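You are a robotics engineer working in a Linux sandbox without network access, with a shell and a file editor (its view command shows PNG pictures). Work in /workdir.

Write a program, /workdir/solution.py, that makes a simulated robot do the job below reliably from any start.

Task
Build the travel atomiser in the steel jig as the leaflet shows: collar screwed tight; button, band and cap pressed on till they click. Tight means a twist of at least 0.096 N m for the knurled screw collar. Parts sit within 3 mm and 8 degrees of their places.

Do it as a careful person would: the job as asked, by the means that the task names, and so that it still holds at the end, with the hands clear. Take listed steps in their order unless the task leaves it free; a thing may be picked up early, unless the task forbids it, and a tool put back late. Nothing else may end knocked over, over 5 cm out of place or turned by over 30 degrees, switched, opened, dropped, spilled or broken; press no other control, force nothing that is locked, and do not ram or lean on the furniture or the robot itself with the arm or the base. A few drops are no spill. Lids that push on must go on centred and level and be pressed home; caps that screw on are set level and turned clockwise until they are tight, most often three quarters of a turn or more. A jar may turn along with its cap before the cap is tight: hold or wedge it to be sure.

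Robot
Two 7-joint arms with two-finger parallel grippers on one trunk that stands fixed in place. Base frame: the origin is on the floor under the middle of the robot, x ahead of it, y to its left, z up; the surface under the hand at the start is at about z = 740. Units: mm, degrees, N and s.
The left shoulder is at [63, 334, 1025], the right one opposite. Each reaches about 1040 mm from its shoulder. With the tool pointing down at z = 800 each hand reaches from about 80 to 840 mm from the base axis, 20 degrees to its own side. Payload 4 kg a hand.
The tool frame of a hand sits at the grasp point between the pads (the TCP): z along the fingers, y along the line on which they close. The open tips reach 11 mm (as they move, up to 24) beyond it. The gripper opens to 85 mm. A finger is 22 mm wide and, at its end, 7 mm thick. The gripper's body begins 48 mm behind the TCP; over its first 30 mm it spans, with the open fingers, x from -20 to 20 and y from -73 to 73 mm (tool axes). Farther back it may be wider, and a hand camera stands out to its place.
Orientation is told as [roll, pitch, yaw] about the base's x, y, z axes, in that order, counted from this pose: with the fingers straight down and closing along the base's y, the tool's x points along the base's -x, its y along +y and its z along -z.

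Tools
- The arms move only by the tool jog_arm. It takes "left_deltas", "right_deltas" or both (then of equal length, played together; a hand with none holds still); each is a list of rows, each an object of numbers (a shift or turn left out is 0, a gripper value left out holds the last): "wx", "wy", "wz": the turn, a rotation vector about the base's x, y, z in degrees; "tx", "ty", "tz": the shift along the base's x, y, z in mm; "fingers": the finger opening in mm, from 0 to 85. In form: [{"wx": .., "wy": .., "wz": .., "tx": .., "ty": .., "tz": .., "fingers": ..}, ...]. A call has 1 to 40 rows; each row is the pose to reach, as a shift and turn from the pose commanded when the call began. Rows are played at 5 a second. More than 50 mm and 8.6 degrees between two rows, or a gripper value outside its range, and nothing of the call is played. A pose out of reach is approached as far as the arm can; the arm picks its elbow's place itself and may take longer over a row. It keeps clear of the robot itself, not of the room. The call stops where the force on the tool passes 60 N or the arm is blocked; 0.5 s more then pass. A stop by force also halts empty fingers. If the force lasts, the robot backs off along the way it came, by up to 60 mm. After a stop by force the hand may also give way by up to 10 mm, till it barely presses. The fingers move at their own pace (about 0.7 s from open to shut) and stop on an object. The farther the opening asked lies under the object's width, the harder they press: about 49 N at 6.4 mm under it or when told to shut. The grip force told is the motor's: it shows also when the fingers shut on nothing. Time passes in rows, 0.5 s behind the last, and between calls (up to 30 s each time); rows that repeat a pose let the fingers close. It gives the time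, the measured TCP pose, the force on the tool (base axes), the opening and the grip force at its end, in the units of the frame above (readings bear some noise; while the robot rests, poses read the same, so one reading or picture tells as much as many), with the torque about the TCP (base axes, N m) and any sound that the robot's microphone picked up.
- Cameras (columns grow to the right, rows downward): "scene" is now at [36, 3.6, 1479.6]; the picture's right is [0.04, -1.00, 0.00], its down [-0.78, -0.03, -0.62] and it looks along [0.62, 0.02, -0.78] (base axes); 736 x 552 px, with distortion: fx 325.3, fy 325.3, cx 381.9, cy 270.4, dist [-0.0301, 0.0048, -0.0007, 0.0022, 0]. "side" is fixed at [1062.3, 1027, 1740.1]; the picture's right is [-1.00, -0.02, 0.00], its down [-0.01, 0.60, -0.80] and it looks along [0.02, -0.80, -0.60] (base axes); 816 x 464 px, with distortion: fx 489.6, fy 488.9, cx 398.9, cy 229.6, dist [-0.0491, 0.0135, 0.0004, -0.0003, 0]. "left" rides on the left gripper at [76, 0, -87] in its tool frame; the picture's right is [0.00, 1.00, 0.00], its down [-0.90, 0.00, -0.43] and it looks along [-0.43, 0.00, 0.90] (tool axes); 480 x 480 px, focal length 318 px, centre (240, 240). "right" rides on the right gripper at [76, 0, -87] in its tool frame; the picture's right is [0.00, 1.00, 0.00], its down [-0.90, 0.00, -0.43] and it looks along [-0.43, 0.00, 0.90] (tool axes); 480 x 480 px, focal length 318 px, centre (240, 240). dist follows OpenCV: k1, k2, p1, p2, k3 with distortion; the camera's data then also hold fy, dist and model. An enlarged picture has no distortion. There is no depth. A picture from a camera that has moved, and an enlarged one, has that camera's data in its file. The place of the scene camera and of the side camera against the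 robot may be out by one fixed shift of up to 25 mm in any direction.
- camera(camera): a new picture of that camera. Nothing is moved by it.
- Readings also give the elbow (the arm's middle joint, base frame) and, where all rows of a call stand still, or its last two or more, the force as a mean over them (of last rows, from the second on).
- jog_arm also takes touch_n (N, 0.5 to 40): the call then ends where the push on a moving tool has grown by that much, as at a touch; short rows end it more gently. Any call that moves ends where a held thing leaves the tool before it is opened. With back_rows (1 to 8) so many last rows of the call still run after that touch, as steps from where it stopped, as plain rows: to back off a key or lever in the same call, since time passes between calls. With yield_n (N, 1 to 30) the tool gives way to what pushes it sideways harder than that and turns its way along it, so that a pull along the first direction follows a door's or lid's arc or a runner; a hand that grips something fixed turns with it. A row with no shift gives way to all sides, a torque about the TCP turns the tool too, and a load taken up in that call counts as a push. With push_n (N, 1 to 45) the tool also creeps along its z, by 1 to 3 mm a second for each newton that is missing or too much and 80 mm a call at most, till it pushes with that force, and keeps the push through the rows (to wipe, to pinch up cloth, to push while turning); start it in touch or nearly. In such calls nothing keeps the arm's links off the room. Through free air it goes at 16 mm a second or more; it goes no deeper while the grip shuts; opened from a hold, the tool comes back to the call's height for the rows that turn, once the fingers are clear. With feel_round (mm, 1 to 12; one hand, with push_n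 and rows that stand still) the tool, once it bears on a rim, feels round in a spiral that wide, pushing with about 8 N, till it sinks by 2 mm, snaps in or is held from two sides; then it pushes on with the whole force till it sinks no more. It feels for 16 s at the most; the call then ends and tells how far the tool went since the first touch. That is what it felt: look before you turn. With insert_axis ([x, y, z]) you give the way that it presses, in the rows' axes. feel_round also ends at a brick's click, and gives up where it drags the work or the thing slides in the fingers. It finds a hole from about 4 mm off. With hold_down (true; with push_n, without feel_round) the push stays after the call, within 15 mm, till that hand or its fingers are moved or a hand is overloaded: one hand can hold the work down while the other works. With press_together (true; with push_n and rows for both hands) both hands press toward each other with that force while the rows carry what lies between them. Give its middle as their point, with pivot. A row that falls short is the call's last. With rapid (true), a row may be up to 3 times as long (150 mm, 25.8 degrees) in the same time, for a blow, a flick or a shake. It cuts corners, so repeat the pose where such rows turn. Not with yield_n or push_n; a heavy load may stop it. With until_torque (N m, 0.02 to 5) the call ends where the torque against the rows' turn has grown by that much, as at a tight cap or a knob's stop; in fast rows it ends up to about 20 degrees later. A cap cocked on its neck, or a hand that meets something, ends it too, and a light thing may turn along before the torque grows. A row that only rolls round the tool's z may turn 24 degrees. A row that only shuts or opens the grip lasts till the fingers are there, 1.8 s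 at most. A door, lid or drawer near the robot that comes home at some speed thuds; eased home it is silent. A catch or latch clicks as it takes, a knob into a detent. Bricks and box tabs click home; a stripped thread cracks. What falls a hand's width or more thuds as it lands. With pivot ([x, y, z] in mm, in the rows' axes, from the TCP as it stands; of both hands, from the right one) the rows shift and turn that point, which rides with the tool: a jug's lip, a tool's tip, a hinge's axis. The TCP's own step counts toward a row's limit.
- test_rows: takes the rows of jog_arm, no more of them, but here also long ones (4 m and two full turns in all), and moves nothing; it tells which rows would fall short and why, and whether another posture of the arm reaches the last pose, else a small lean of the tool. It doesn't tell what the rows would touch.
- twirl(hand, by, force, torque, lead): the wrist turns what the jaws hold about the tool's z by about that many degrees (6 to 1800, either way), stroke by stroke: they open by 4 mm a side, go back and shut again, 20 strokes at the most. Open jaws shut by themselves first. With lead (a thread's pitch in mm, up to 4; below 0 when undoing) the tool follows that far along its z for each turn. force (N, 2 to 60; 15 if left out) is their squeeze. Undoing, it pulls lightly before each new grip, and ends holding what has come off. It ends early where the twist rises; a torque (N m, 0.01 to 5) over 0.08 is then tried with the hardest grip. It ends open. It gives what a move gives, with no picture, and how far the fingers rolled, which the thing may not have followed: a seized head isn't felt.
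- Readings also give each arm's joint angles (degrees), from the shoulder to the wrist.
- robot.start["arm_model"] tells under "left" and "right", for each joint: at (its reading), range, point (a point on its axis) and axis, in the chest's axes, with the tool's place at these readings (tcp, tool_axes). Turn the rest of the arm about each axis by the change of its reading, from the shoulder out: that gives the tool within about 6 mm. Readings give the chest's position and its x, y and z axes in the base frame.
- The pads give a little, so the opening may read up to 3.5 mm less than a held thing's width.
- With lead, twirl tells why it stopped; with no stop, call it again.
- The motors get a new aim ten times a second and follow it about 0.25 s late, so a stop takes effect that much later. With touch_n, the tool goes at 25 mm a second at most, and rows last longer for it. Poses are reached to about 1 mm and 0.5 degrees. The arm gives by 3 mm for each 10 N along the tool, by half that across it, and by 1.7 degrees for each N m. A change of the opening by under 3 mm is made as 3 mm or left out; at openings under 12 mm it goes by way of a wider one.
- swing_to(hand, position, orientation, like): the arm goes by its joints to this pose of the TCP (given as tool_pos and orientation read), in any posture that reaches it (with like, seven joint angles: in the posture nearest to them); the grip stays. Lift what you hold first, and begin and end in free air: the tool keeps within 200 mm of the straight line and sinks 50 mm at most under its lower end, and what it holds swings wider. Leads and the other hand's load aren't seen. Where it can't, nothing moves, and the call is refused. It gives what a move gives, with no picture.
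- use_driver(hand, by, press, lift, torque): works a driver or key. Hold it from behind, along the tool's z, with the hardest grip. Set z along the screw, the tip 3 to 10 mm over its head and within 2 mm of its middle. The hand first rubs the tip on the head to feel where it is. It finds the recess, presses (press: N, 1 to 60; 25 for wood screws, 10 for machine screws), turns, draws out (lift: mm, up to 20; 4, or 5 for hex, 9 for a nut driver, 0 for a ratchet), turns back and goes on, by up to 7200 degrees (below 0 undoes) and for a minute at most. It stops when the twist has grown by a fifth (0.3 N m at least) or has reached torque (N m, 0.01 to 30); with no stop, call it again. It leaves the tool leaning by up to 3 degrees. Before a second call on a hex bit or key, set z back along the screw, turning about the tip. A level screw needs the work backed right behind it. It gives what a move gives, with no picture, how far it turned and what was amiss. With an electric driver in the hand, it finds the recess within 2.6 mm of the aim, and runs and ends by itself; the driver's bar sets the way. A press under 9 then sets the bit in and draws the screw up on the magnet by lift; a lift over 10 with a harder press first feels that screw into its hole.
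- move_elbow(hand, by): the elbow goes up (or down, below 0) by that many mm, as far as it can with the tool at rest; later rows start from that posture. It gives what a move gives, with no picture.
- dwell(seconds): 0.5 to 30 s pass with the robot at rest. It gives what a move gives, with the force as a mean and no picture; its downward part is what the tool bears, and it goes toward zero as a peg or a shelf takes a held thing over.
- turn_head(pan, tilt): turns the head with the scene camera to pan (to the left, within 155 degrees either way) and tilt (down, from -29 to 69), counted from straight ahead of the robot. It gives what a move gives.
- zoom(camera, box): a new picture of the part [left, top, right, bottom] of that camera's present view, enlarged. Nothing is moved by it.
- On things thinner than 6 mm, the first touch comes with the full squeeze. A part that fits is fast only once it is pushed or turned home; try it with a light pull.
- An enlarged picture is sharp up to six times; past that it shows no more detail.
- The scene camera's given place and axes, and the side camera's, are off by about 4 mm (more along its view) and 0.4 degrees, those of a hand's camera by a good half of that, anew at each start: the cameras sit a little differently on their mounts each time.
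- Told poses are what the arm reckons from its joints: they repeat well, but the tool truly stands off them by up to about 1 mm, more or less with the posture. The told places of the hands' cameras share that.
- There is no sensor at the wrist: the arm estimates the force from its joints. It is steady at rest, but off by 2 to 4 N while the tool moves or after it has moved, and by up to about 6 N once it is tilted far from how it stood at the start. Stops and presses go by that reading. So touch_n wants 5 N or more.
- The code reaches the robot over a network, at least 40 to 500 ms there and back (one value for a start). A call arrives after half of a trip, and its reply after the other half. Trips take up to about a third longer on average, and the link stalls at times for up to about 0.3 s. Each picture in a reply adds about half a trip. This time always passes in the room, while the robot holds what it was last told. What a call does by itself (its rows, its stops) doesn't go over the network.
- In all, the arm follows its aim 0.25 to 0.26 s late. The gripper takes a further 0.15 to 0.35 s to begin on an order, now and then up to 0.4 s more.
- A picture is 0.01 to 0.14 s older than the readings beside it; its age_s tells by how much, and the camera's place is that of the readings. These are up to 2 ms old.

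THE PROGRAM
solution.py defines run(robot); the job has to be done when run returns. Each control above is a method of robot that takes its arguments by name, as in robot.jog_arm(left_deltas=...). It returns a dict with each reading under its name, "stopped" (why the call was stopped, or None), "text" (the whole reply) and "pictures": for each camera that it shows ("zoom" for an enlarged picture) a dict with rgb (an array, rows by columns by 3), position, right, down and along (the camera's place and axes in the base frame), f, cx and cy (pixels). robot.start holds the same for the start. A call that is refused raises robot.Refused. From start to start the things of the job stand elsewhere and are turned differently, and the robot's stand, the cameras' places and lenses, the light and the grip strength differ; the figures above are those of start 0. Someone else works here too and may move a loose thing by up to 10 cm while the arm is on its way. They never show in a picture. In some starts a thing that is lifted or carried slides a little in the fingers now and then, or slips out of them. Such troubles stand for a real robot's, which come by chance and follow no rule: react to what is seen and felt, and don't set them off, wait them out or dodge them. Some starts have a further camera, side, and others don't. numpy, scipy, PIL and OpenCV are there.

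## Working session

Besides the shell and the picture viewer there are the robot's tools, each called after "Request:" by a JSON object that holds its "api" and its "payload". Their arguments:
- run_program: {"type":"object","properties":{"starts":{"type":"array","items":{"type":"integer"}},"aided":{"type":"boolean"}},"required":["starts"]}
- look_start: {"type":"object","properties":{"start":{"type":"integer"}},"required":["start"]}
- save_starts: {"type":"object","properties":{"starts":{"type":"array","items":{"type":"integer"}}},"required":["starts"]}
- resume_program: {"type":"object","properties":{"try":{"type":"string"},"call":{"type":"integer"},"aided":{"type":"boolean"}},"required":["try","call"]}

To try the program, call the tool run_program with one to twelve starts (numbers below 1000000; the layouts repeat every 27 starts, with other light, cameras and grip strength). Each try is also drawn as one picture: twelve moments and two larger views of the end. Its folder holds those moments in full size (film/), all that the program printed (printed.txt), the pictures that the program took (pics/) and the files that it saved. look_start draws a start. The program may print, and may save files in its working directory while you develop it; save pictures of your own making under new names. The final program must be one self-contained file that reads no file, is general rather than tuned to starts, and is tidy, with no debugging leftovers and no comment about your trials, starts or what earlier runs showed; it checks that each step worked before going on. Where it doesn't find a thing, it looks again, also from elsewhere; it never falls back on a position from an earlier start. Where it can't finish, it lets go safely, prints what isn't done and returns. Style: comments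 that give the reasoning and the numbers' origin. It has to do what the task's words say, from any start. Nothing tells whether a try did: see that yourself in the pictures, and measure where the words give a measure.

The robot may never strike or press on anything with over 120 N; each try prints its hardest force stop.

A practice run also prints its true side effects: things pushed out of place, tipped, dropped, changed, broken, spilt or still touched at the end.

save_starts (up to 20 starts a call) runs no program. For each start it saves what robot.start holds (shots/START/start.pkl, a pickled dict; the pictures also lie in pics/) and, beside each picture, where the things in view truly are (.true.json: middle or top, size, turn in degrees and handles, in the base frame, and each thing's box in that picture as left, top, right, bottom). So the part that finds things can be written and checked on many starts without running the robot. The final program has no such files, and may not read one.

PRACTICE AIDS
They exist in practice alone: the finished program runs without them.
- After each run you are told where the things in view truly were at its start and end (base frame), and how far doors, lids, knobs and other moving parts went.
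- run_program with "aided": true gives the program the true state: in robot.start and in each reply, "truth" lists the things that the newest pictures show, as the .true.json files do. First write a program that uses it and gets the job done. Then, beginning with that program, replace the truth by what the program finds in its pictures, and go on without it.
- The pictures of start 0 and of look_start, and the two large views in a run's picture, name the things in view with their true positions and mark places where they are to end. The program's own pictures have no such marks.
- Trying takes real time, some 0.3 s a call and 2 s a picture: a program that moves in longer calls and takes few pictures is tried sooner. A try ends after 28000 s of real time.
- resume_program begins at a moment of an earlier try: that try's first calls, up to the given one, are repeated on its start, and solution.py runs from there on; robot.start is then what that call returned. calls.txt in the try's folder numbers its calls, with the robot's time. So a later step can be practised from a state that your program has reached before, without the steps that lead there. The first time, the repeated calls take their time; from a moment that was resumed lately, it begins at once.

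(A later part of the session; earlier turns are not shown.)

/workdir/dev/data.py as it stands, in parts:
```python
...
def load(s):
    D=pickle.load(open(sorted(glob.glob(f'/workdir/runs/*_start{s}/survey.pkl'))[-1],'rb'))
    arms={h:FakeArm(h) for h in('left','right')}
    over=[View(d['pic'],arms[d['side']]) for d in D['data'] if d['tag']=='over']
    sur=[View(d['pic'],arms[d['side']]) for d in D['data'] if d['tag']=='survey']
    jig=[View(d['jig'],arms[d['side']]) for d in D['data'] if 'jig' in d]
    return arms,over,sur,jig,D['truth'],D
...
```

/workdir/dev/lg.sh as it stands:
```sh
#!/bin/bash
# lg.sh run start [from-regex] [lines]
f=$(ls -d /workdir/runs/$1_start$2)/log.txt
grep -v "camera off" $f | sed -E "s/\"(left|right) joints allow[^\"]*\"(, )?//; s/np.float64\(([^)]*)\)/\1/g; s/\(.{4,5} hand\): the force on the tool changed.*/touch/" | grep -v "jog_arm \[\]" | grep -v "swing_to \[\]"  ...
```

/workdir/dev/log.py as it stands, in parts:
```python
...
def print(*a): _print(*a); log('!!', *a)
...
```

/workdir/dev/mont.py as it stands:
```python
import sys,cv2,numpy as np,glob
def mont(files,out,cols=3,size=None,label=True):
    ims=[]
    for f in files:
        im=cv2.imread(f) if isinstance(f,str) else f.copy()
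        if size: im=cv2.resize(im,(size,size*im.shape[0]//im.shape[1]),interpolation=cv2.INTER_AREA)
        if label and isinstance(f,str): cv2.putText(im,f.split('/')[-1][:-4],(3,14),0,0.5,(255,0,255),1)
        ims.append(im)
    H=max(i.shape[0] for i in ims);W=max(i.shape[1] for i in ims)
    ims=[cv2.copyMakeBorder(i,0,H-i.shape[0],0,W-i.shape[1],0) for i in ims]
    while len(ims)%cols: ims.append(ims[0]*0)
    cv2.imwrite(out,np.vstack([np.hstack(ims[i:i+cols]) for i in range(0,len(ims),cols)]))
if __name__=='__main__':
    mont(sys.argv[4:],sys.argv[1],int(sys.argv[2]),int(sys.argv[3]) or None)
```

```bash
cd /workdir; dev/lg.sh 026 1 "== neck" 110 190
```

```text
== neck seal 0 call 118 t 217 real 488 cpu 105
 examine 0.97 of [97. 74.] moved [ 0.2 -0.1 0.1] tilt 0.3 ERR [ 0.2 0. -0.3] tilt 0
 plan jig neck seal 1.3 right w 16 pitch 4 [ 1.6 0. 30.6]
 hover 0.98 122 [0. 0.1 0. ]
 grip short 0.2 w 9.6 [1.8 1.3 0.1]
 jig 0.98 519 [ 0.2 -0.1 -0.2] -0.0
 case 0.91 443 [ 0.7 -0.2 0. ] -0.3
 vial 0.82 295 [ 0.4 0.3 -0. ] 0.4
 held 0.92 102 [-0.2 0. 0.9] [-0.7 0.7 0.6] w 9.6 ERR [ 0.2 -0.4 -1. ] tilt 1
 in short 0.1 (0, 0, 0) [2. 1.2 3.6] w 9.6 TRUE [686.0, -9.0] [839.0, 849.0] tilt 2
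== neck seal 0 call 145 t 259 real 558 cpu 110
 examine 0.98 of [98. 70.] moved [0.6 0.3 0.5] tilt 0.2 ERR [-0.3 0. -0.2] tilt 0 IN [0.6 0.3 0.5] -1.2
== pump 0 call 155 t 272 real 575 cpu 111
 examine 0.91 of [91. 49.] moved [-0.5 -0.7 0. ] tilt 0.2 ERR [ 0.1 0.2 -0. ] tilt 0
 plan jig pump 0.6 left w 12 pitch 12 [ 4.9 0. 87.4]
 hover 0.86 166 [-0.3 -0.2 -0. ]
 grip short -0.0 w 12.0 [ 0.5 -2.1 -1.8]
 jig 0.88 449 [-0.3 0.3 0. ] 0.1
 case 0.89 386 [ 0.6 -0.4 0. ] -0.4
 vial 0.80 198 [ 0.4 0. -0. ] 0.2
 neck seal 0.89 118 [ 0.9 -0.1 0. ] -1.2
 held 0.86 183 [-0.2 -0.1 0.4] [ 0.2 -0.1 -0.2] w 12.0 ERR [ 0.1 -0.5 -0.6] tilt 0
 > 181 jog_arm ["stopped in row 6 touch
 in short 55.4 (0, 0, 0) [ 0.6 -0.5 -0.2] w 12.0 TRUE [686.0, -10.0] [846.0, 926.0] tilt 1
 held 0.84 179 [-0.2 -0. -0.6] [ 0.1 -1. 0. ] w 12.0 ERR [ 0.2 0. -0.4] tilt 1
 > 185 jog_arm ["stopped in row 4 touch
 in short 55.1 (1.2, 0, 0) [ 0.2 -1. 1.3] w 12.0 TRUE [685.0, -9.0] [845.0, 925.0] tilt 0
 held 0.82 180 [-0.2 0. -0.2] [-0.1 -0.5 -0. ] w 12.0 ERR [ 0.6 -0.2 -0.1] tilt 0
 > 189 jog_arm ["stopped in row 4 touch
 in short 56.7 (-1.2, 0, 0) [-1.6 -2.6 0.6] w 12.0 TRUE [686.0, -10.0] [847.0, 927.0] tilt 3
 held 0.86 179 [-1.2 0.1 -1.3] [-0.4 -3.7 0.8] w 12.0 ERR [0.3 0.3 0.3] tilt 3
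 > 193 jog_arm ["stopped in row 4 touch
 in short 57.7 (0, 1.2, 2.5) [ 0.5 -1.2 -0.1] w 12.0 TRUE [686.0, -10.0] [847.0, 926.0] tilt 0
 held 0.88 178 [-0.5 -0.1 -0.2] [ 0.2 -1.1 0. ] w 12.0 ERR [-0.1 -0.6 0.4] tilt 0
 > 197 jog_arm ["stopped in row 4 touch
 in short 57.8 (0, -1.2, -2.5) [-1. -0.6 0.8] w 12.0 TRUE [686.0, -9.0] [847.0, 926.0] tilt 1
 held 0.85 174 [-0.8 -0. -0.3] [-0.2 -1.8 0.8] w 12.0 ERR [0.4 0.4 0.4] tilt 1
 > 201 jog_arm ["stopped in row 4 touch
 in short 57.9 (1.6, 1.6, 0) [-0.9 -2. -0.4] w 12.0 TRUE [684.0, -10.0] [847.0, 927.0] tilt 1
 held 0.85 173 [-0.6 -0. -0.7] [-0.1 -1.8 0.4] w 12.0 ERR [0.1 0.2 1. ] tilt 1
 > 205 jog_arm ["stopped in row 5 touch
 in short 57.8 (-1.6, -1.6, 0) [-1.1 -0.3 -0.3] w 11.6 TRUE [688.0, -10.0] [847.0, 926.0] tilt 0
 held 0.84 172 [-0.1 -0. -0.6] [-0.1 -0.8 0. ] w 11.6 ERR [-0.2 -0.2 1. ] tilt 0
 > 209 jog_arm ["stopped in row 4 touch
 in short 59.3 (-1.6, 1.6, -2.5) [ 0.5 -0.8 -0.4] w 11.6 TRUE [686.0, -12.0] [848.0, 927.0] tilt 1
 held 0.83 174 [-0.1 0.2 -0.3] [ 0.2 -0.5 -1. ] w 11.6 ERR [ 0.3 -0.6 2.2] tilt 1
 > 213 jog_arm ["stopped in row 4 touch
 in short 57.9 (1.6, -1.6, 2.5) [-0.8 -2.3 -0.5] w 11.6 TRUE [686.0, -7.0] [847.0, 926.0] tilt 0
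 held 0.83 175 [-0.7 0. 0.2] [-0.1 -1. -0. ] w 11.6 ERR [-0.3 -0.2 1.1] tilt 0
!! At the pump: the pump does not go in; it stops 58 mm short.
== pump 1 call 215 t 351 real 748 cpu 115
 held 0.80 175 [-0.3 -0. 0.6] [-0. 0. -0.] w 11.6 ERR [-0.6 -0.5 0.6] tilt 0
 > 221 jog_arm ["stopped in row 3 touch
 set down short 64.8 [ 0.5 -2.2 0.2]
survey: board 0.9511395966185107 [ 0.2 -0.3 0. ]
parts cap [663. 75. 769.] t90 ERR [ 0. 0.1 -0.4] tilt 90 | band [ 715. -180. 756.] t1 ERR [-0. -0.1 0. ] tilt 0 | sleeve [ 522. -146. 762.] t16 ERR [ 0.2 0.3 -1.3] tilt 16 | collar [
 examine 0.86 of [73. 86.] moved [ 14.5 -10.7 -0.6] tilt 90.2 ERR [-0.3 -0.1 -0.6] tilt 90
 plan jig pump inf
 examine 0.89 of [73. 89.] moved [-0.3 -0. -0.8] tilt 89.6 ERR [-0.2 0.1 -1.2] tilt 90
 plan aside cap 3.8 right w 34 pitch 40 [-14.5 0. 23.7]
 hover 0.97 195 [ 0.3 0.1 -0.1]
 grip short 0.6 w 34.0 [3.9 0.6 0.2]
 held 0.82 296 [ 1.4 -0.4 5.9] [-1.6 19.9 -1. ] w 34.0 ERR [-1.9 5.1 -3.9] tilt 90
 > 290 jog_arm ["stopped in row 14 touch
 set down short 7.3 [ 1.2 -0.9 2.5]
== pump 1 call 292 t 481 real 938 cpu 136
 examine 0.84 of [84. 71.] moved [ 0.1 0.1 -0.3] tilt 89.4 ERR [-0.2 -0. -0.9] tilt 90
 plan jig pump 4.3 left w 12 pitch 90 [23.7 0. 74.5]
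 hover 0.84 176 [ 0.3 -0.3 -0. ]
 grip short -0.0 w 11.6 [ 1.3 -1.3 -1. ]
 jig 0.00 0 [0. 0. 0.] 0.0
 case 0.19 24 [ 0.3 -0.2 -0. ] -0.4
 vial 0.27 110 [ 0.4 -0.1 -0. ] 0.2
 neck seal 0.32 90 [ 0.6 -0.1 0. ] -1.2
 held 0.78 181 [0.1 0.1 0.7] [ 0. -1.1 -0.2] w 11.6 ERR [ 0.2 -0.7 -0.9] tilt 0
 > 319 jog_arm ["stopped in row 6 touch
 in short 54.8 (0, 0, 0) [-3.8 -4.1 -0.2] w 11.6 TRUE [687.0, -10.0] [846.0, 925.0] tilt 0
 held 0.78 178 [ 0.1 -0. 0.9] [ 0. -0.8 -0. ] w 11.6 ERR [-0.2 -1.6 -1.4] tilt 0
 > 323 jog_arm ["stopped in row 4 touch
 in short 54.3 (1.2, 0, 0) [-3. -4.2 0.6] w 11.6 TRUE [686.0, -10.0] [846.0, 925.0] tilt 1
 held 0.79 180 [ 2. -0.2 0.2] [-1.3 1.7 0.3] w 11.6 ERR [-0.1 0.2 0.1] tilt 1
 > 327 jog_arm ["stopped in row 4 touch
 in short 56.5 (-1.2, 0, 0) [-3.3 -3.2 0.7] w 11.2 TRUE [686.0, -11.0] [846.0, 925.0] tilt 1
 held 0.81 180 [-0.2 0.1 -0.1] [-0. -0.6 -0.2] w 11.2 ERR [-0.6 -0.1 -0. ] tilt 1
 > 331 jog_arm ["stopped in row 5 touch
 in short 55.8 (0, 1.2, 2.5) [-2.9 -3.7 0.4] w 11.2 TRUE [685.0, -11.0] [846.0, 925.0] tilt 0
 held 0.79 180 [ 0. -0. 0.5] [-0. -0.4 -0. ] w 11.2 ERR [ 0.1 -0.2 -0.3] tilt 0
 > 335 jog_arm ["stopped in row 4 touch
 in short 55.4 (0, -1.2, -2.5) [-4. -3.9 -2.9] w 4.8 TRUE [643.0, -11.0] [840.0, 878.0] tilt 78
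!! At the pump: the pump is no longer between the fingers.
== pump 2 call 335 t 545 real 1052 cpu 139
 examine 0.66 of [66. 49. 47. 51.] moved [ 0.3 2.5 -14.9] tilt 6.2 ERR [63.9 30.2 44.8] tilt 112 IN [ 1.7 6.6 -14.6] -6.3
 plan jig pump inf
!! At the pump: there is no way to take hold of the pump.
== pump 3 call 344 t 558 real 1095 cpu 167
survey: board 0.9294088353280416 [-0.2 -0.3 0. ]
parts band [ 715. -180. 756.] t2 ERR [-0.2 -0.5 0.3] tilt 0 | button [689. 198. 757.] t7 ERR [ 0.4 0.7 -1.6] tilt 0 | sleeve [ 522. -146. 763.] t16 ERR [ 0.3 -0.1 0.3] tilt 16 | cap [ 6
 examine 0.83 of [63. 83.] moved [-11.5 6.4 -6.2] tilt 111.8 ERR [ 0. 0.1 -0.6] tilt 112
 plan jig pump inf
 plan aside pump 11.5 right w 12 pitch 120 [22.3 0. 62.2]
 hover 0.90 157 [ 0.3 -0.2 0. ]
 grip short -0.0 w 12.0 [2.6 0.3 0.2]
 held 0.86 160 [-2.1 -0.2 -0.5] [-0.1 -3.1 0.6] w 12.0 ERR [ 0.4 -0.2 -0.4] tilt 91
 set down short 1.2 [0.2 2. 2.3]
== pump 3 call 396 t 670 real 1246 cpu 186
 examine 0.84 of [84. 60.] moved [0.1 0.1 0.8] tilt 90.0 ERR [ 0.3 -0.5 -0.7] tilt 90
 plan jig pump 2.4 left w 12 pitch 30 [-14.9 0. 83. ]
 hover 0.82 172 [-0.2 -0.8 0.1]
 grip short 0.2 w 12.0 [-2.7 -0.8 0.6]
 jig 0.99 448 [ 1.3 0.7 -0.2] -0.0
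```

```bash
cd /workdir; for s in 2 3 7 12 18; do echo "--- $s"; dev/lg.sh 026 $s "== pump" 400 150 | sed '/== collar/,$d' | grep -v "^ > \|case 0\|vial 0\|jig 0\|hover" | head -24; done; ls runs/026_start1 | grep -i "held_pump\|stack" | head -20
```

```text
--- 2
== pump 0 call 152 t 260 real 493 cpu 72
 examine 0.96 of [96. 59.] moved [ 0.5 -1.5 -1. ] tilt 0.2 ERR [0.4 1.3 0.3] tilt 0
 plan jig pump 0.6 left w 12 pitch 12 [ 4.9 0. 87.4]
 grip short 0.8 w 12.0 [-0.6 0.7 0.2]
 jig 1.00 465 [0.9 0.7 0. ] -0.1
 neck seal 0.97 118 [ 0.5 -0. 0. ] -0.2
 held 0.89 180 [ 0.9 -0.3 -0.9] [ 0.4 -0.4 -0.1] w 12.0 ERR [1.4 0.5 2. ] tilt 0
 in short 35.7 (0, 0, 0) [-0.9 -0.9 0.7] w 12.0 TRUE [685.0, -10.0] [825.0, 904.0] tilt 0
 held 0.85 168 [-0.5 0. 0.5] [ 0.1 -0.2 0. ] w 12.0 ERR [0.8 0.3 1. ] tilt 0
 in short 34.9 (1.2, 0, 0) [-1.5 0.1 0.9] w 12.0 TRUE [684.0, -9.0] [824.0, 903.0] tilt 0
 held 0.86 170 [-0.3 -0. 0.3] [ 0. -0.2 0. ] w 12.0 ERR [1.4 0.7 0.5] tilt 0
 in short 32.5 (-1.2, 0, 0) [-2. 0.5 0.7] w 12.0 TRUE [686.0, -10.0] [822.0, 902.0] tilt 1
== pump 0 call 188 t 314 real 586 cpu 75
 examine 0.76 of [58. 76. 59. 53.] moved [1.3 0.6 6.2] tilt 174.0 ERR [ 1. 1.6 -24.9] tilt 1
 plan jig pump inf
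!! At the pump: there is no way to take hold of the pump.
== pump 1 call 198 t 327 real 610 cpu 84
survey: board 0.9662090066867396 [-0.2 0.1 0. ]
parts collar [650. 236. 751.] t89 ERR [0.2 0.6 0.5] tilt 90 | cap [628. 85. 769.] t90 ERR [ 0.3 1. -0.4] tilt 90 | button [572. 224. 747.] t3 ERR [
 examine 0.96 of [67. 96.] moved [ 0.3 -4.2 -7.8] tilt 0.7 ERR [ 1.1 0.8 -0. ] tilt 1 IN [ 1.3 0. 31.1] 2.2
 plan press pump 1.0 right w 0 pitch 16 [ 0. 0. 103.8]
 jig 1.00 477 [-0.9 -0.5 -0.2] 0.0
 neck seal 0.85 82 [0.9 0.2 0. ] -0.2
 pump 0.62 20 [ 1.3 0.1 31.1] 2.2
--- 3
== pump 0 call 147 t 294 real 525 cpu 61
 examine 0.95 of [95. 48.] moved [-1.4 -1. 0.4] tilt 0.1 ERR [-0.4 0.7 -0.4] tilt 0
 plan jig pump 0.5 right w 12 pitch 4 [ 1.3 0. 87.2]
 grip short -0.5 w 12.1 [ 1.9 -1.1 -1.4]
 neck seal 1.00 119 [ 0.4 0. -0. ] 3.3
 held 0.86 182 [-0.2 0.1 -0.4] [-0.1 -0.3 -0. ] w 12.1 ERR [-0.7 0.5 -0.6] tilt 0
 in short 0.0 (0, 0, 0) [ 3. -0.5 3.2] w 12.1 TRUE [686.0, -109.0] [791.0, 870.0] tilt 0
== pump 0 call 175 t 346 real 602 cpu 63
 examine 0.80 of [80. 57. 58. 62.] moved [0.8 0.6 0.3] tilt 0.6 ERR [-0.5 0.1 -0.4] tilt 0 IN [1.2 0.7 0.3] -6.9
--- 7
== pump 0 call 290 t 589 real 975 cpu 163
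 examine 0.97 of [97. 51.] moved [ 0.8 0.2 -0.6] tilt 0.5 ERR [-0.1 -0.3 0.4] tilt 0
 plan jig pump 0.5 left w 12 pitch 8 [ 3.3 0. 87.7]
 grip short -0.1 w 12.1 [-0.9 0.6 -0.1]
 neck seal 0.97 119 [ 0.3 -0.6 0. ] -3.9
 held 0.82 185 [-0.3 -0. 0.9] [-0.1 -0.1 0.3] w 12.1 ERR [-1.1 -0.8 -0.1] tilt 0
 in short -0.0 (0, 0, 0) [-0.4 -0.7 3. ] w 12.1 TRUE [686.0, 40.0] [791.0, 870.0] tilt 0
== pump 0 call 320 t 649 real 1053 cpu 165
 examine 0.95 of [95. 56.] moved [ 1.3 -0.4 0.8] tilt 0.7 ERR [-0.3 -0.1 0.5] tilt 0 IN [ 1.8 -0.3 0.8] 6.3
--- 12
== pump 0 call 222 t 434 real 745 cpu 89
 examine 0.95 of [95. 56.] moved [ 1. -0.8 0.5] tilt 0.2 ERR [ 0.5 -0.6 1. ] tilt 0
 plan jig pump 0.7 right w 12 pitch 16 [ 6.5 0. 87. ]
 grip short 0.3 w 12.0 [-0.3 0. 1.1]
 jig 1.00 458 [-0.1 -0.1 -0. ] -0.1
 neck seal 0.97 117 [0.3 0.2 0. ] 4.0
 held 0.88 176 [-0.5 0.1 -0.2] [-0.3 -0.1 -0.1] w 12.0 ERR [ 0.8 -0.6 0.3] tilt 0
 in short 3.2 (0, 0, 0) [-1.3 -0.3 5.7] w 11.6 TRUE [735.0, -59.0] [791.0, 870.0] tilt 1
== pump 0 call 247 t 477 real 809 cpu 91
 examine 0.95 of [95. 78.] moved [0.1 0.9 1. ] tilt 0.2 ERR [-0. -1. 1.1] tilt 0 IN [-0. 1. 1.] 3.3
--- 18
== pump 0 call 221 t 414 real 801 cpu 141
 examine 0.91 of [91. 67.] moved [-0.3 0.3 -0.4] tilt 0.3 ERR [ 0.5 -0.6 0.9] tilt 0
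 plan jig pump 0.4 right w 12 pitch 0 [ 0. 0. 87.2]
 grip short -0.6 w 12.0 [-0.4 0. 3.4]
 neck seal 0.85 120 [-0.9 -1.2 0. ] 3.7
 held 0.93 183 [0.6 0.1 1.2] [-0.2 0. 0. ] w 11.6 ERR [-0.3 -0.4 -0.2] tilt 1
 in short 0.7 (0, 0, 0) [-1.2 -0.4 5.5] w 11.6 TRUE [615.0, 10.0] [791.0, 870.0] tilt 0
== pump 0 call 247 t 457 real 865 cpu 143
 examine 0.96 of [96. 71.] moved [0. 0.5 1.2] tilt 0.1 ERR [ 1. -0.5 1. ] tilt 0 IN [-0. -0.5 1.2] 0.4
k012_stack.jpg
k019_stack.jpg
k026_stack.jpg
k033_stack.jpg
k034_held_pump.jpg
k035_held_pump.jpg
k036_held_pump.jpg
k037_held_pump.jpg
k038_held_pump.jpg
k039_held_pump.jpg
k040_held_pump.jpg
k041_held_pump.jpg
k042_held_pump.jpg
k043_held_pump.jpg
k044_held_pump.jpg
k060_stack.jpg
k061_held_pump.jpg
k062_held_pump.jpg
k063_held_pump.jpg
k064_held_pump.jpg
```

```bash
cd /workdir; dev/lg.sh 026 2 "== pump 1" 90 170 | grep -v "^parts"
```

```text
== pump 1 call 198 t 327 real 610 cpu 84
survey: board 0.9662090066867396 [-0.2 0.1 0. ]
 examine 0.96 of [67. 96.] moved [ 0.3 -4.2 -7.8] tilt 0.7 ERR [ 1.1 0.8 -0. ] tilt 1 IN [ 1.3 0. 31.1] 2.2
 plan press pump 1.0 right w 0 pitch 16 [ 0. 0. 103.8]
 jig 1.00 477 [-0.9 -0.5 -0.2] 0.0
 case 0.93 372 [-0.1 -0.1 0. ] -0.3
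 vial 0.75 187 [ 0.1 -0.1 0. ] -0.4
 neck seal 0.85 82 [0.9 0.2 0. ] -0.2
 pump 0.62 20 [ 1.3 0.1 31.1] 2.2
 press [-0.3 -1. 4.5] z -0.1 [-0.6 0.6]
 press [-0.1 -0.7 7.7] z -0.5 [0.5 0.1]
 press [ 0.2 -1.1 10.1] z -1.0 [ 1. -0.6]
 press [ 0.2 -1. 10. ] z -3.2 [-0.2 -0.1]
 press [-0.1 -1.3 10.9] z -6.8 [0.4 0.3]
 press [-0.4 -1.3 9.4] z -9.1 [-0.1 -0.8]
 press [ 1.3 -0.8 9.9] z -13.2 [ 0.2 -0.5]
 press [-0.1 -1.2 10.2] z -15.3 [ 0.2 -0.2]
 press [-0.8 -0.8 10.1] z -18.8 [-0.1 -0.1]
 press [-0.3 -0.6 9. ] z -21.5 [-0.7 0.1]
 press [ 0. -1.1 9.5] z -24.8 [0.4 0.6]
 press [ 0.2 -0.9 9.5] z -27.6 [-0.1 0. ]
 press [ 0.9 -0.4 9.7] z -30.3 [-0.4 -0.7]
 press [ 0.1 -0.3 13. ] z -30.8 [1.1 0.8]
 press [ 0.3 -0.2 14.3] z -30.9 [0.6 0.4]
 pressed short 1.9 [-0.1 0.1 17.5] 0 TRUE [687.0, -9.0] [790.0, 870.0] tilt 2
== pump 1 call 263 t 422 real 766 cpu 95
 examine 0.70 of [51. 64. 59. 65.] moved [ 2.7 -9.8 -44.4] tilt 6.6 ERR [ 2. -10.5 -13.6] tilt 0
 plan jig pump 2.9 left w 12 pitch 12 [-5. 0. 88.7]
 hover 0.60 167 [-0.2 -0.2 0. ]
 grip short -0.1 w 6.0 [ 0. -0.4 0.3]
!! At the pump: the fingers closed to 6 mm, which is not the pump's width.
== pump 2 call 283 t 457 real 811 cpu 98
survey: board 0.9203164367363366 [0.9 0.3 0. ]
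 examine 0.69 of [50. 47. 63. 55.] moved [ -0.9 -5. -28. ] tilt 10.4 ERR [0.1 6.5 2.3] tilt 0
 plan jig pump 0.6 right w 12 pitch 8 [ 2.6 0. 87.1]
 hover 0.66 166 [ 0. -0.8 -0.1]
 grip short -0.2 w 12.0 [-1.1 -1.5 0.9]
 jig 0.96 487 [-1. -0.1 -0.1] 0.1
 case 0.75 431 [ 0.2 -0.1 0. ] 0.1
 vial 0.71 209 [-0. 0.1 0. ] -0.5
 neck seal 0.00 116 [0.5 0.1 0. ] -0.2
 held 0.75 179 [ 2.4 -0.1 -1. ] [-0.6 2.1 -0.1] w 12.0 ERR [-1.7 1.3 3. ] tilt 7
 > 341 jog_arm ["stopped in row 6 touch
 in short 56.6 (0, 0, 0) [-0.7 0.5 1.3] w 12.0 TRUE [687.0, -11.0] [843.0, 924.0] tilt 5
 held 0.75 179 [-0.1 -0. -0.2] [ 0.1 -0.1 0. ] w 12.0 ERR [-1.3 1.2 3.3] tilt 5
 > 345 jog_arm ["stopped in row 14 touch
 in short 9.3 (1.2, 0, 0) [-0.2 0.4 1.4] w 12.0 TRUE [685.0, -11.0] [796.0, 876.0] tilt 4
== pump 2 call 347 t 558 real 970 cpu 115
 examine 0.97 of [97. 58.] moved [-1. -1.7 4.9] tilt 4.6 ERR [-0.3 0.1 -0.6] tilt 4 IN [-3.2 -3.9 5.1] -2.0
 plan press pump 0.6 right w 0 pitch 12 [ 1.6 0.9 103.8]
 jig 0.95 476 [ 0.1 -0. -0.1] 0.0
 case 0.96 372 [ 0.2 0.7 -0. ] 0.1
 vial 0.85 186 [0.2 0.6 0. ] -0.3
 neck seal 0.00 56 [0.3 0.4 0. ] -0.2
 pump 0.75 99 [-1.5 -2. 5.1] -2.0
 press [-0.5 -1. 2.8] z 0.9 [0.6 0.3]
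 press [0.1 0. 6.3] z 0.2 [-0.1 0.1]
 press [-1.4 -0.3 5.7] z -4.5 [-0.3 -0.1]
 press [-2.3 0.1 8.4] z -4.6 [0.2 0.2]
 press [-2.6 0.6 11.8] z -4.5 [ 0.4 -0.2]
 press [-1.9 -0.2 13.6] z -4.6 [0.3 0.1]
 pressed short 2.9 [-1.5 -0.4 17.3] 0 TRUE [688.0, -8.0] [790.0, 870.0] tilt 1
== pump 2 call 370 t 586 real 1021 cpu 116
 examine 0.94 of [94. 68.] moved [ 1.8 0.7 -4.4] tilt 0.2 ERR [ 0.3 0.7 -0. ] tilt 0 IN [2.5 0.8 0.6] -0.9
== collar 0 call 380 t 598 real 1037 cpu 117
 examine 0.90 of [90. 77.] moved [-0.2 -0.2 -0.2] tilt 90.2 ERR [-0. 0.4 -0.1] tilt 90
 plan jig collar 1.4 left w 23 pitch 30 [-14.7 0. 21.5]
 hover 0.02 143 [-0. 0. -0.]
!! At the collar: the collar is no longer where it was.
== collar 1 call 395 t 624 real 1071 cpu 120
survey: board 0.8442214137146763 [ 1.1 -0. 0. ]
!! At the collar: the right hand finds no place to look from.
== collar 2 call 424 t 658 real 1124 cpu 131
survey: board 0.9031420493447986 [-0.4 0.4 0. ]
!! At the collar: the right hand finds no place to look from.
== collar 3 call 456 t 708 real 1184 cpu 140
survey: board 0.8662526032398068 [0.3 0.2 0. ]
!! At the collar: the right hand finds no place to look from.
!! Stopped: the collar could not be fitted.
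!! Not done: collar, button, sleeve, band, cap.
end call 489 t 761 real 1249 cpu 149
```

```bash
cd /workdir; dev/lg.sh 026 12 "== collar" 125 150 | grep -v "^parts\|case 0\|vial 0\|neck seal 0"
```

```text
== collar 0 call 256 t 489 real 824 cpu 92
 examine 0.85 of [85. 59.] moved [ 0.5 -0. 1.5] tilt 0.3 ERR [ 0.3 -0.8 0.7] tilt 0
 plan jig collar 0.7 right w 23 pitch 12 [ 2.9 0. 28.9]
 hover 0.90 185 [-0.3 0.4 -0.1]
 grip short -0.1 w 22.0 [-0.1 1.3 1.1]
 jig 0.97 487 [-0. -0.2 -0.2] 0.1
 pump 0.93 166 [-0.1 0.8 -0. ] 3.3
 held 0.90 182 [-1. -0. -0.7] [-0.4 -0.1 0.2] w 22.0 ERR [-0.2 -1.2 -1.1] tilt 1
 in short 0.2 (0, 0, 0) [-0.4 1.6 3.4] w 22.0 TRUE [735.0, -60.0] [843.0, 862.0] tilt 1
== collar 0 call 284 t 540 real 911 cpu 98
 examine 0.97 of [97. 70.] moved [1.5 1. 1.4] tilt 0.1 ERR [ 0.4 -1.2 1.2] tilt 0 IN [1.5 1. 7.4] 5.6
 plan screw collar 0.5 right w 23 pitch 16 [ 5.8 0. 27.4]
 jig 1.00 443 [0.1 0.1 0.1] -0.1
 pump 0.94 98 [ 0.9 0.8 -0. ] 3.3
 collar 0.97 152 [1.4 0.9 7.4] 5.6
 stroke 0 twist -0.076 (-0.112) w 22.8 sq 2.5 [0.8 0.7 2.5] TRUE [736.0, -59.0] [843.0, 861.0] tilt 0
 stroke 1 twist -0.058 (-0.018) w 22.8 sq 2.5 [-0.7 -1.9 -0.2] TRUE [735.0, -59.0] [842.0, 860.0] tilt 0
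 stroke 2 twist 0.139 (-0.031) w 22.8 sq 2.5 [ 0.1 -1.7 3.3] TRUE [735.0, -59.0] [842.0, 860.0] tilt 0
 stroke 3 twist -0.037 (0.023) w 22.8 sq 2.5 [-0.3 -2.3 3.5] TRUE [735.0, -59.0] [841.0, 859.0] tilt 0
 stroke 4 twist -0.086 (-0.091) w 22.4 sq 2.5 [ 0. -0.8 2.7] TRUE [735.0, -59.0] [840.0, 858.0] tilt 0
 stroke 5 twist 0.095 (0.037) w 22.0 sq 2.5 [-1.1 -2.4 2.6] TRUE [735.0, -59.0] [840.0, 858.0] tilt 0
 stroke 6 twist -0.005 (-0.004) w 22.0 sq 2.5 [-0.5 -0.7 0.1] TRUE [735.0, -59.0] [839.0, 857.0] tilt 0
 stroke 7 twist 0.022 (0.089) w 22.4 sq 2.5 [ 0.1 -0.5 0. ] TRUE [735.0, -59.0] [839.0, 857.0] tilt 0
 stroke 8 twist 0.026 (0.036) w 22.8 sq 2.5 [-3.2 -1.2 3.6] TRUE [735.0, -59.0] [838.0, 856.0] tilt 0
 stroke 9 twist -0.123 (-0.059) w 22.8 sq 2.5 [ 0.1 -1.3 3.1] TRUE [735.0, -59.0] [838.0, 856.0] tilt 0
 stroke 10 twist 0.260 (0.241) w 22.4 sq 2.5 [ 0.1 -1.9 1.7] TRUE [735.0, -59.0] [837.0, 855.0] tilt 0
 stroke 11 twist 0.372 (0.384) w 22.0 sq 2.5 [-0.4 -2.3 -0.1] TRUE [735.0, -59.0] [837.0, 855.0] tilt 0
== collar 0 call 338 t 679 real 1246 cpu 100
 examine 0.97 of [97. 79.] moved [-0.4 0.1 1.5] tilt 0.1 ERR [-0.2 -1. 1.3] tilt 0 IN [0.9 1.1 1.5] 6.8
== button 0 call 347 t 691 real 1262 cpu 101
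 examine 0.95 of [95. 82.] moved [-0.5 -0.8 0.3] tilt 0.1 ERR [ 0.4 -0.4 -0.4] tilt 0
 plan jig button 1.4 right w 14 pitch 22 [-3.7 0. 28.2]
 hover 0.91 78 [-0.1 1. 0.2]
 grip short 0.1 w 14.0 [-0.4 -0.8 0.6]
 jig 0.88 416 [1.4 0.1 0.2] -0.2
 pump 0.92 84 [-0.2 0.9 -0. ] 3.3
 held 0.91 94 [ 0.1 -0. 0. ] [ 0.1 0.3 -0. ] w 14.0 ERR [ 1. -1.6 -0.1] tilt 0
 in short -0.4 (0, 0, 0) [0.1 0.8 1.1] w 14.0 TRUE [735.0, -59.0] [865.0, 879.0] tilt 0
== button 0 call 380 t 758 real 1358 cpu 108
 examine 0.95 of [95. 82.] moved [-1. 1.1 0.5] tilt 0.1 ERR [ 0.3 -0.9 1.5] tilt 0 IN [-1. 1. 2.5] -1.9
 plan press button 0.6 right w 0 pitch 16 [ 0. -0. 39.2]
 jig 1.00 455 [-1.6 0.6 -0. ] 0.2
 pump 0.12 11 [ 0.1 0.6 -0. ] 3.3
 collar 0.97 86 [ 0.6 0.6 -0. ] 6.8
 button 0.00 0 [-0.5 0.8 2.5] -1.9
 press [-1.1 0.1 2.5] z 0.2 [-0.2 0.9]
 press [-1.5 -0.1 5.6] z -0.0 [0.5 1. ]
 press [-2.1 0.6 7.9] z -0.5 [-0.2 0.2]
 press [-2.8 0.6 10.1] z -1.3 [-0.2 0. ]
 press [-2.9 0.5 12.8] z -1.8 [-0.4 0.2]
 press [-3.1 1.3 16.3] z -1.9 [-0.1 0.3]
 press [-3.9 1.1 18.9] z -2.0 [0.1 0.5]
 press [-4.5 1.3 21.8] z -2.1 [0.4 0.5]
 press [-4.5 1.1 24.8] z -2.3 [0. 0.6]
 press [-4.8 1.5 27.3] z -2.4 [-0.2 0.4]
 press [-5.6 1.6 30.3] z -2.7 [-0.4 0.7]
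 press [-6.7 2. 33.5] z -2.8 [0.1 0.5]
 press [-7.1 1.7 36.4] z -2.9 [0.1 0.7]
 > 409 jog_arm ['stops so far: 1', 'stopped in row 2 (right hand): the arm was blocked; the commanded pose is now the measured one']
 pressed short 2.2 [0. 0.7 3.2] 0 TRUE [737.0, -58.0] [865.0, 880.0] tilt 5
 > 410 jog_arm ['stops so far: 1']
== button 0 call 410 t 804 real 1450 cpu 109
 > 412 jog_arm ['stops so far: 1']
 > 413 jog_arm ['stops so far: 1']
 > 414 jog_arm ['stops so far: 1']
 > 417 jog_arm ['stops so far: 1']
 > 418 jog_arm ['stops so far: 1']
 examine 0.95 of [95. 81.] moved [ 3.1 -0.3 -0.2] tilt 0.7 ERR [ 0.5 -0.8 1.3] tilt 1 IN [2.7 0.5 2.2] -7.4
 plan press button 0.6 right w 0 pitch 12 [ 1.7 0.5 39.2]
 > 421 jog_arm ['stops so far: 1']
 > 422 jog_arm ['stops so far: 1']
 jig 0.95 522 [ 0.6 -0.1 -0.1] -0.0
 pump 0.20 12 [ 0.2 0.4 -0. ] 3.3
 collar 0.99 99 [ 1.4 -0.1 -0. ] 6.8
 button 0.43 13 [1.8 0.5 2.2] -7.4
 > 424 jog_arm ['stops so far: 1']
 > 425 jog_arm ['stops so far: 1']
 > 426 jog_arm ['stops so far: 1']
 press [ 1.1 -0.4 3.1] z 0.0 [-0.2 0.2]
 > 427 jog_arm ['stops so far: 1']
 press [ 0.5 -0.7 6.4] z -0.2 [0.1 0.5]
 > 428 jog_arm ['stops so far: 1']
 press [-0.4 -0.9 9.2] z -0.2 [0.5 0.6]
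 > 429 jog_arm ['stops so far: 1']
 press [-1.2 -1.2 10.6] z -1.2 [-0.2 0.5]
 > 430 jog_arm ['stops so far: 1']
 press [-1.5 -1.6 14. ] z -1.3 [0.6 0.5]
 > 431 jog_arm ['stops so far: 1']
 press [-1.8 -0.5 17.5] z -1.7 [-0.4 0. ]
 > 432 jog_arm ['stops so far: 1']
 press [-2.5 -0.5 19.8] z -1.7 [-0. -0.1]
 > 433 jog_arm ['stops so far: 1']
 press [-2.3 -0.8 22.7] z -1.9 [-0.2 0.1]
 > 434 jog_arm ['stops so far: 1']
 press [-2.8 -1.2 25.7] z -2.0 [0.1 0.5]
 > 435 jog_arm ['stops so far: 1']
 press [-3.5 -1.2 29. ] z -2.2 [0.4 0.7]
 > 436 jog_arm ['stops so far: 1']
 press [-4.2 -0.6 31.6] z -2.3 [0.1 0.3]
 > 437 jog_arm ['stops so far: 1']
 press [-4.7 -0.5 34.7] z -2.5 [ 0.4 -0.4]
 > 438 jog_arm ['stops so far: 1']
 press [-4.8 -0.9 37.5] z -2.6 [0.2 0. ]
 > 439 jog_arm ['stops so far: 2', 'stopped in row 2 (right hand): the arm was blocked; the commanded pose is now the measured one']
 pressed short 2.0 [-0.4 -1. 2.9] 0 TRUE [739.0, -58.0] [865.0, 879.0] tilt 1
 > 440 jog_arm ['stops so far: 2']
== button 0 call 440 t 843 real 1551 cpu 110
 > 442 jog_arm ['stops so far: 2']
 > 443 jog_arm ['stops so far: 2']
 > 444 jog_arm ['stops so far: 2']
```

```bash
cd /workdir; for s in 3 7 18; do echo "--- $s"; dev/lg.sh 026 $s "== collar" 900 130 | grep -B1 "pressed\|stroke 1[0-9]" | grep -v "^--\|^ >" ; done; dev/lg.sh 026 3 "== cap" 42 150 | grep -v "^parts\|case 0\|neck seal 0\|^ >"
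```

```text
--- 3
 stroke 9 twist 0.080 (0.010) w 22.0 sq 2.5 [ 0.4 -2.9 2.8] TRUE [685.0, -110.0] [837.0, 856.0] tilt 0
 stroke 10 twist -0.001 (0.019) w 22.3 sq 2.5 [-0.1 0.7 0.2] TRUE [685.0, -110.0] [837.0, 855.0] tilt 0
 stroke 11 twist 0.060 (0.070) w 22.3 sq 3.5 [-0.3 0.5 0.5] TRUE [685.0, -110.0] [837.0, 855.0] tilt 0
 stroke 12 twist 0.040 (0.049) w 22.3 sq 4.5 [-0.3 0.1 0.2] TRUE [685.0, -110.0] [837.0, 855.0] tilt 0
 stroke 13 twist 0.020 (0.039) w 22.3 sq 5.5 [0.3 0.1 0.1] TRUE [685.0, -110.0] [837.0, 855.0] tilt 0
 stroke 14 twist 0.040 (0.080) w 22.3 sq 6.0 [-0.4 0.4 0.5] TRUE [685.0, -110.0] [837.0, 855.0] tilt 0
 stroke 15 twist 0.040 (0.090) w 22.3 sq 6.0 [-0.1 -0.3 0.2] TRUE [685.0, -110.0] [837.0, 855.0] tilt 0
 stroke 16 twist 0.040 (0.059) w 22.3 sq 6.0 [0.1 0.1 0.1] TRUE [685.0, -110.0] [837.0, 855.0] tilt 0
 stroke 17 twist 0.030 (0.119) w 22.9 sq 6.0 [-0.1 0.5 0. ] TRUE [685.0, -110.0] [837.0, 855.0] tilt 0
 stroke 18 twist 0.050 (-0.010) w 22.3 sq 6.0 [ 0. -0.4 0.1] TRUE [685.0, -110.0] [837.0, 855.0] tilt 0
 stroke 19 twist 0.040 (-0.041) w 22.3 sq 6.0 [-0.1 -0.2 0. ] TRUE [685.0, -110.0] [837.0, 855.0] tilt 0
 stroke 9 twist 0.050 (0.040) w 22.9 sq 6.0 [0.2 0.1 0.1] TRUE [685.0, -110.0] [837.0, 855.0] tilt 0
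 stroke 10 twist 0.020 (0.040) w 22.9 sq 6.0 [-0.2 -0.3 0.1] TRUE [685.0, -110.0] [837.0, 855.0] tilt 0
 stroke 11 twist 0.030 (0.141) w 22.9 sq 6.0 [ 0.1 0.4 -0.1] TRUE [685.0, -110.0] [837.0, 855.0] tilt 0
 stroke 12 twist 0.120 (0.109) w 22.9 sq 6.0 [ 0.8 0.2 -0.3] TRUE [685.0, -110.0] [837.0, 855.0] tilt 0
 stroke 13 twist 0.030 (0.039) w 22.9 sq 6.0 [ 0.1 -0.2 0. ] TRUE [685.0, -110.0] [837.0, 855.0] tilt 0
 stroke 14 twist 0.030 (0.049) w 22.9 sq 6.0 [0.2 0.4 0.1] TRUE [685.0, -110.0] [837.0, 855.0] tilt 0
 stroke 15 twist 0.080 (0.200) w 22.9 sq 6.0 [ 0. -0.1 0. ] TRUE [685.0, -110.0] [837.0, 855.0] tilt 0
 stroke 16 twist 0.029 (0.078) w 22.9 sq 6.0 [0. 0.3 0. ] TRUE [685.0, -110.0] [837.0, 855.0] tilt 0
 stroke 17 twist 0.070 (0.050) w 22.9 sq 6.0 [-0.6 0. 0. ] TRUE [685.0, -110.0] [837.0, 855.0] tilt 0
 stroke 18 twist 0.050 (0.100) w 22.9 sq 6.0 [ 1.4 1. -0.5] TRUE [685.0, -110.0] [837.0, 855.0] tilt 0
 stroke 19 twist 0.050 (0.068) w 22.9 sq 6.0 [0.4 0. 0.1] TRUE [685.0, -110.0] [837.0, 855.0] tilt 0
 stroke 9 twist 0.060 (0.150) w 22.9 sq 6.0 [-0.1 1.1 -0.3] TRUE [685.0, -110.0] [837.0, 855.0] tilt 0
 stroke 10 twist 0.209 (0.230) w 22.9 sq 6.0 [-1.8 1.4 -0.1] TRUE [685.0, -110.0] [837.0, 855.0] tilt 0
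 stroke 11 twist 0.080 (0.061) w 22.9 sq 6.0 [ 0.6 -0.7 0. ] TRUE [685.0, -110.0] [837.0, 855.0] tilt 0
 stroke 12 twist 0.020 (0.051) w 22.9 sq 6.0 [-0.3 -0.2 0.3] TRUE [685.0, -110.0] [837.0, 855.0] tilt 0
 stroke 13 twist 0.060 (0.220) w 22.9 sq 6.0 [-0.3 -0.2 0.4] TRUE [685.0, -110.0] [837.0, 855.0] tilt 0
 stroke 14 twist 0.060 (0.110) w 22.9 sq 6.0 [ 0. -0.1 0.2] TRUE [685.0, -110.0] [837.0, 855.0] tilt 0
 stroke 15 twist 0.040 (0.150) w 22.9 sq 6.0 [ 0. -0.2 0.2] TRUE [685.0, -110.0] [837.0, 855.0] tilt 0
 stroke 16 twist 0.030 (0.090) w 22.9 sq 6.0 [ 0.1 -0.2 0.2] TRUE [685.0, -110.0] [837.0, 855.0] tilt 0
 stroke 17 twist -0.000 (0.100) w 22.9 sq 6.0 [0. 0.7 0.7] TRUE [685.0, -110.0] [837.0, 855.0] tilt 0
 stroke 18 twist 0.040 (0.051) w 22.9 sq 6.0 [-0.4 0.1 0.1] TRUE [685.0, -110.0] [837.0, 855.0] tilt 0
 stroke 19 twist 0.060 (0.101) w 22.9 sq 6.0 [ 0.1 0.5 -0.3] TRUE [685.0, -110.0] [837.0, 855.0] tilt 0
 stroke 9 twist 0.060 (0.081) w 22.9 sq 6.0 [-0.1 -0.3 0. ] TRUE [685.0, -110.0] [837.0, 855.0] tilt 0
 stroke 10 twist 0.030 (0.030) w 22.9 sq 6.0 [ 0. -0.5 0.2] TRUE [685.0, -110.0] [837.0, 855.0] tilt 0
 stroke 11 twist 0.040 (0.172) w 22.9 sq 6.0 [-0.2 -0.6 0.2] TRUE [685.0, -110.0] [837.0, 855.0] tilt 0
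 stroke 12 twist 0.050 (0.082) w 22.9 sq 6.0 [-0.1 0. 0.2] TRUE [685.0, -110.0] [837.0, 855.0] tilt 0
 stroke 13 twist 0.030 (0.111) w 22.9 sq 6.0 [-0.2 -0.5 0.3] TRUE [685.0, -110.0] [837.0, 855.0] tilt 0
 stroke 14 twist 0.040 (0.160) w 22.9 sq 6.0 [ 0.4 2.3 -0.6] TRUE [685.0, -110.0] [837.0, 855.0] tilt 0
 stroke 15 twist 0.040 (0.041) w 22.9 sq 6.0 [-0.3 -0.7 0.2] TRUE [685.0, -110.0] [837.0, 855.0] tilt 0
 stroke 16 twist 0.100 (0.132) w 22.9 sq 6.0 [-0.2 1. 0.1] TRUE [685.0, -110.0] [837.0, 855.0] tilt 0
 stroke 17 twist 0.070 (0.070) w 22.9 sq 6.0 [-0.1 0. 0.3] TRUE [685.0, -110.0] [837.0, 855.0] tilt 0
 stroke 18 twist 0.030 (0.090) w 22.9 sq 6.0 [-0.1 -0.2 0.3] TRUE [685.0, -110.0] [837.0, 855.0] tilt 0
 stroke 19 twist 0.040 (0.130) w 22.9 sq 6.0 [ 0. -0.1 0.3] TRUE [685.0, -110.0] [837.0, 855.0] tilt 0
 pressed short 1.9 [-0.8 -0.8 22.1] 1 TRUE [686.0, -109.0] [863.0, 878.0] tilt 5
 pressed short 2.3 [-2.4 0.2 17.2] 1 TRUE [685.0, -110.0] [813.0, 823.0] tilt 1
--- 7
 stroke 9 twist -0.019 (0.192) w 22.6 sq 2.5 [-0.3 0.4 2. ] TRUE [685.0, 41.0] [837.0, 855.0] tilt 0
 stroke 10 twist 0.230 (0.354) w 22.6 sq 2.5 [ 0.3 -1.2 1.7] TRUE [685.0, 41.0] [837.0, 855.0] tilt 0
 stroke 11 twist 0.092 (0.314) w 22.6 sq 2.5 [-0.6 -0.8 0.4] TRUE [685.0, 41.0] [837.0, 855.0] tilt 0
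 stroke 12 twist 0.112 (0.164) w 22.6 sq 3.5 [-0.5 -0.9 -0.4] TRUE [685.0, 41.0] [837.0, 855.0] tilt 0
 stroke 13 twist 0.089 (0.243) w 22.6 sq 4.5 [ 0.4 -0.3 0.4] TRUE [685.0, 41.0] [837.0, 855.0] tilt 0
 stroke 14 twist 0.061 (0.242) w 22.6 sq 5.5 [ 0. -0.5 -0.1] TRUE [685.0, 41.0] [837.0, 855.0] tilt 0
 stroke 15 twist 0.181 (0.290) w 22.6 sq 6.0 [-0.3 0. 0. ] TRUE [685.0, 41.0] [837.0, 855.0] tilt 0
 pressed short 2.1 [ 0.2 -0.2 29.2] 1 TRUE [686.0, 40.0] [863.0, 878.0] tilt 3
 pressed short 2.3 [ 0.5 1.1 16.2] 1 TRUE [685.0, 41.0] [813.0, 822.0] tilt 0
 pressed short 4.0 [-0.9 1.2 20.9] 1 TRUE [685.0, 40.0] [823.0, 886.0] tilt 0
--- 18
 stroke 9 twist -0.000 (0.049) w 22.8 sq 2.5 [-1.5 -0.2 0.1] TRUE [615.0, 10.0] [837.0, 855.0] tilt 0
 stroke 10 twist 0.150 (0.230) w 22.4 sq 2.5 [-0.1 -1. -0.2] TRUE [615.0, 10.0] [837.0, 855.0] tilt 0
 stroke 11 twist 0.140 (0.310) w 22.4 sq 3.5 [-0.5 -0.3 0. ] TRUE [615.0, 10.0] [837.0, 855.0] tilt 0
 pressed short 0.5 [-2.3 -0.6 26.4] 1 TRUE [616.0, 10.0] [863.0, 877.0] tilt 0
 pressed short 2.2 [-1.5 -0.2 18.1] 1 TRUE [616.0, 10.0] [813.0, 823.0] tilt 1
 pressed short 2.0 [-1.4 -0.2 24.2] 1 TRUE [616.0, 10.0] [823.0, 886.0] tilt 0
== cap 0 call 706 t 1616 real 3253 cpu 106
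 examine 0.89 of [89. 79.] moved [-0.1 -0.3 1. ] tilt 89.8 ERR [ 0.6 -0.3 0.3] tilt 90
 plan jig cap 1.5 left w 34 pitch 60 [-19.5 0. 45.3]
 hover 0.95 195 [ 0. 0.3 -0.3]
 grip short -0.1 w 34.0 [ 0. -2.7 2.4]
 jig 0.96 52 [ 0.9 -0.8 0. ] -0.2
 vial 0.60 177 [ 0.7 0.1 -0. ] -1.0
 held 0.94 296 [2. 0.2 4. ] [-0.5 12.5 0.1] w 34.0 ERR [-0.4 -3.1 -4.4] tilt 1
 in short 30.5 (0, 0, 0) [ 1.9 -0.3 1.7] w 34.0 TRUE [686.0, -105.0] [854.0, 923.0] tilt 12
 held 0.92 230 [-0.2 -0.1 -0.3] [ 0.4 -0.2 0.1] w 34.0 ERR [-0.6 -4.5 -4. ] tilt 12
 in short 17.7 (1.2, 0, 0) [1.7 0.6 2.5] w 34.0 TRUE [686.0, -105.0] [841.0, 910.0] tilt 12
 held 0.93 223 [-0.3 -0.1 0.2] [ 0.1 -0.7 0.1] w 34.0 ERR [-0.1 -3.7 -2.8] tilt 12
 in short 15.8 (-1.2, 0, 0) [0.5 0.1 1. ] w 34.0 TRUE [686.0, -104.0] [839.0, 907.0] tilt 11
 held 0.95 225 [ 0.1 0. -0.1] [-0.2 0.2 0. ] w 34.0 ERR [-0.4 -3.5 -3.1] tilt 11
 in short 15.8 (0, 1.2, 2.5) [ 0.7 -3.2 0.6] w 34.0 TRUE [687.0, -106.0] [839.0, 908.0] tilt 10
 held 0.97 245 [-0.2 0.1 -0.1] [-0.2 0.4 -0.6] w 34.0 ERR [-0.4 -4.4 -2.6] tilt 11
 in short 15.1 (0, -1.2, -2.5) [0. 0.8 3.1] w 34.0 TRUE [685.0, -104.0] [838.0, 906.0] tilt 11
 held 0.97 222 [ 0.1 -0. -0.2] [ 0.1 -1.1 0.4] w 34.0 ERR [-0.4 -4.6 -2.9] tilt 11
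 in short 14.9 (1.6, 1.6, 0) [ 0.7 -0.1 2.7] w 34.0 TRUE [688.0, -106.0] [838.0, 906.0] tilt 10
 held 0.98 222 [-0.2 -0. 0.2] [-0. -0.3 -0.1] w 34.0 ERR [-0.7 -4.4 -2.7] tilt 10
 in short 8.3 (-1.6, -1.6, 0) [3.3 0.4 2. ] w 34.0 TRUE [685.0, -103.0] [831.0, 899.0] tilt 9
 held 0.96 289 [ 0.2 0. -0.2] [0. 1.4 0.1] w 34.0 ERR [-0. -4.5 -2.9] tilt 9
 in short 14.8 (-1.6, 1.6, -2.5) [1.5 1.6 3.1] w 34.0 TRUE [688.0, -104.0] [838.0, 906.0] tilt 11
 held 0.97 223 [ 0. 0. -0.] [-0.1 -0.9 0.1] w 34.0 ERR [-0.4 -4.2 -3. ] tilt 11
 in short 15.2 (1.6, -1.6, 2.5) [1.1 0.4 3.4] w 34.0 TRUE [684.0, -107.0] [839.0, 907.0] tilt 10
 held 1.00 222 [-0.2 -0.1 0.2] [ 0.4 -0.6 -0.1] w 34.0 ERR [ 0. -3.7 -3.4] tilt 10
!! At the cap: the cap does not go in; it stops 15 mm short.
== cap 1 call 768 t 1724 real 3481 cpu 114
 held 1.00 223 [ 0. 0. -0.5] [-0. 0.5 -0. ] w 34.0 ERR [ 2.6 0.8 -2.6] tilt 81
 set down short 3.5 [-1.4 -1.2 7.3]
survey: board 0.38948251837085296 [ 1.2 -1.2 0. ]
```

```bash
cd /workdir; ls runs/026_start3 | grep held_cap | head -3; f=$(ls runs/026_start3/*held_cap* | head -2); g=$(ls runs/026_start1/*held_cap* runs/026_start7/*held_cap* | head -2); python dev/mont.py tmp/m.png 4 480 $f $g; grep -h "steel atomiser jig" truth.txt | awk '{print $4,$5}' | sort | uniq -c; python - <<'EOF'
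import json,glob
d=json.load(open(sorted(glob.glob('/workdir/shots/0/pics/*scene*.true.json'))[0]))
d=d if isinstance(d,list) else d.get('things',d)
print([t for t in d if 'collar' in t['name']])
EOF
```

```text
k090_held_cap.jpg
k091_held_cap.jpg
k092_held_cap.jpg
      3 [615.0, 10.0,
      9 [685.0, -10.0,
      2 [685.0, -110.0,
      2 [685.0, -60.0,
      4 [685.0, 40.0,
      2 [685.0, 90.0,
      1 [735.0, -60.0,
      1 [735.0, 90.0,
[{'name': 'knurled screw collar', 'centre': [683.0, 331.0, 749.0], 'size': [22.0, 23.0, 18.0], 'yaw': -153.0, 'tilt': 0, 'foot_top_z': [740.0, 758.0], 'box': [277, 246, 286, 255]}]
```

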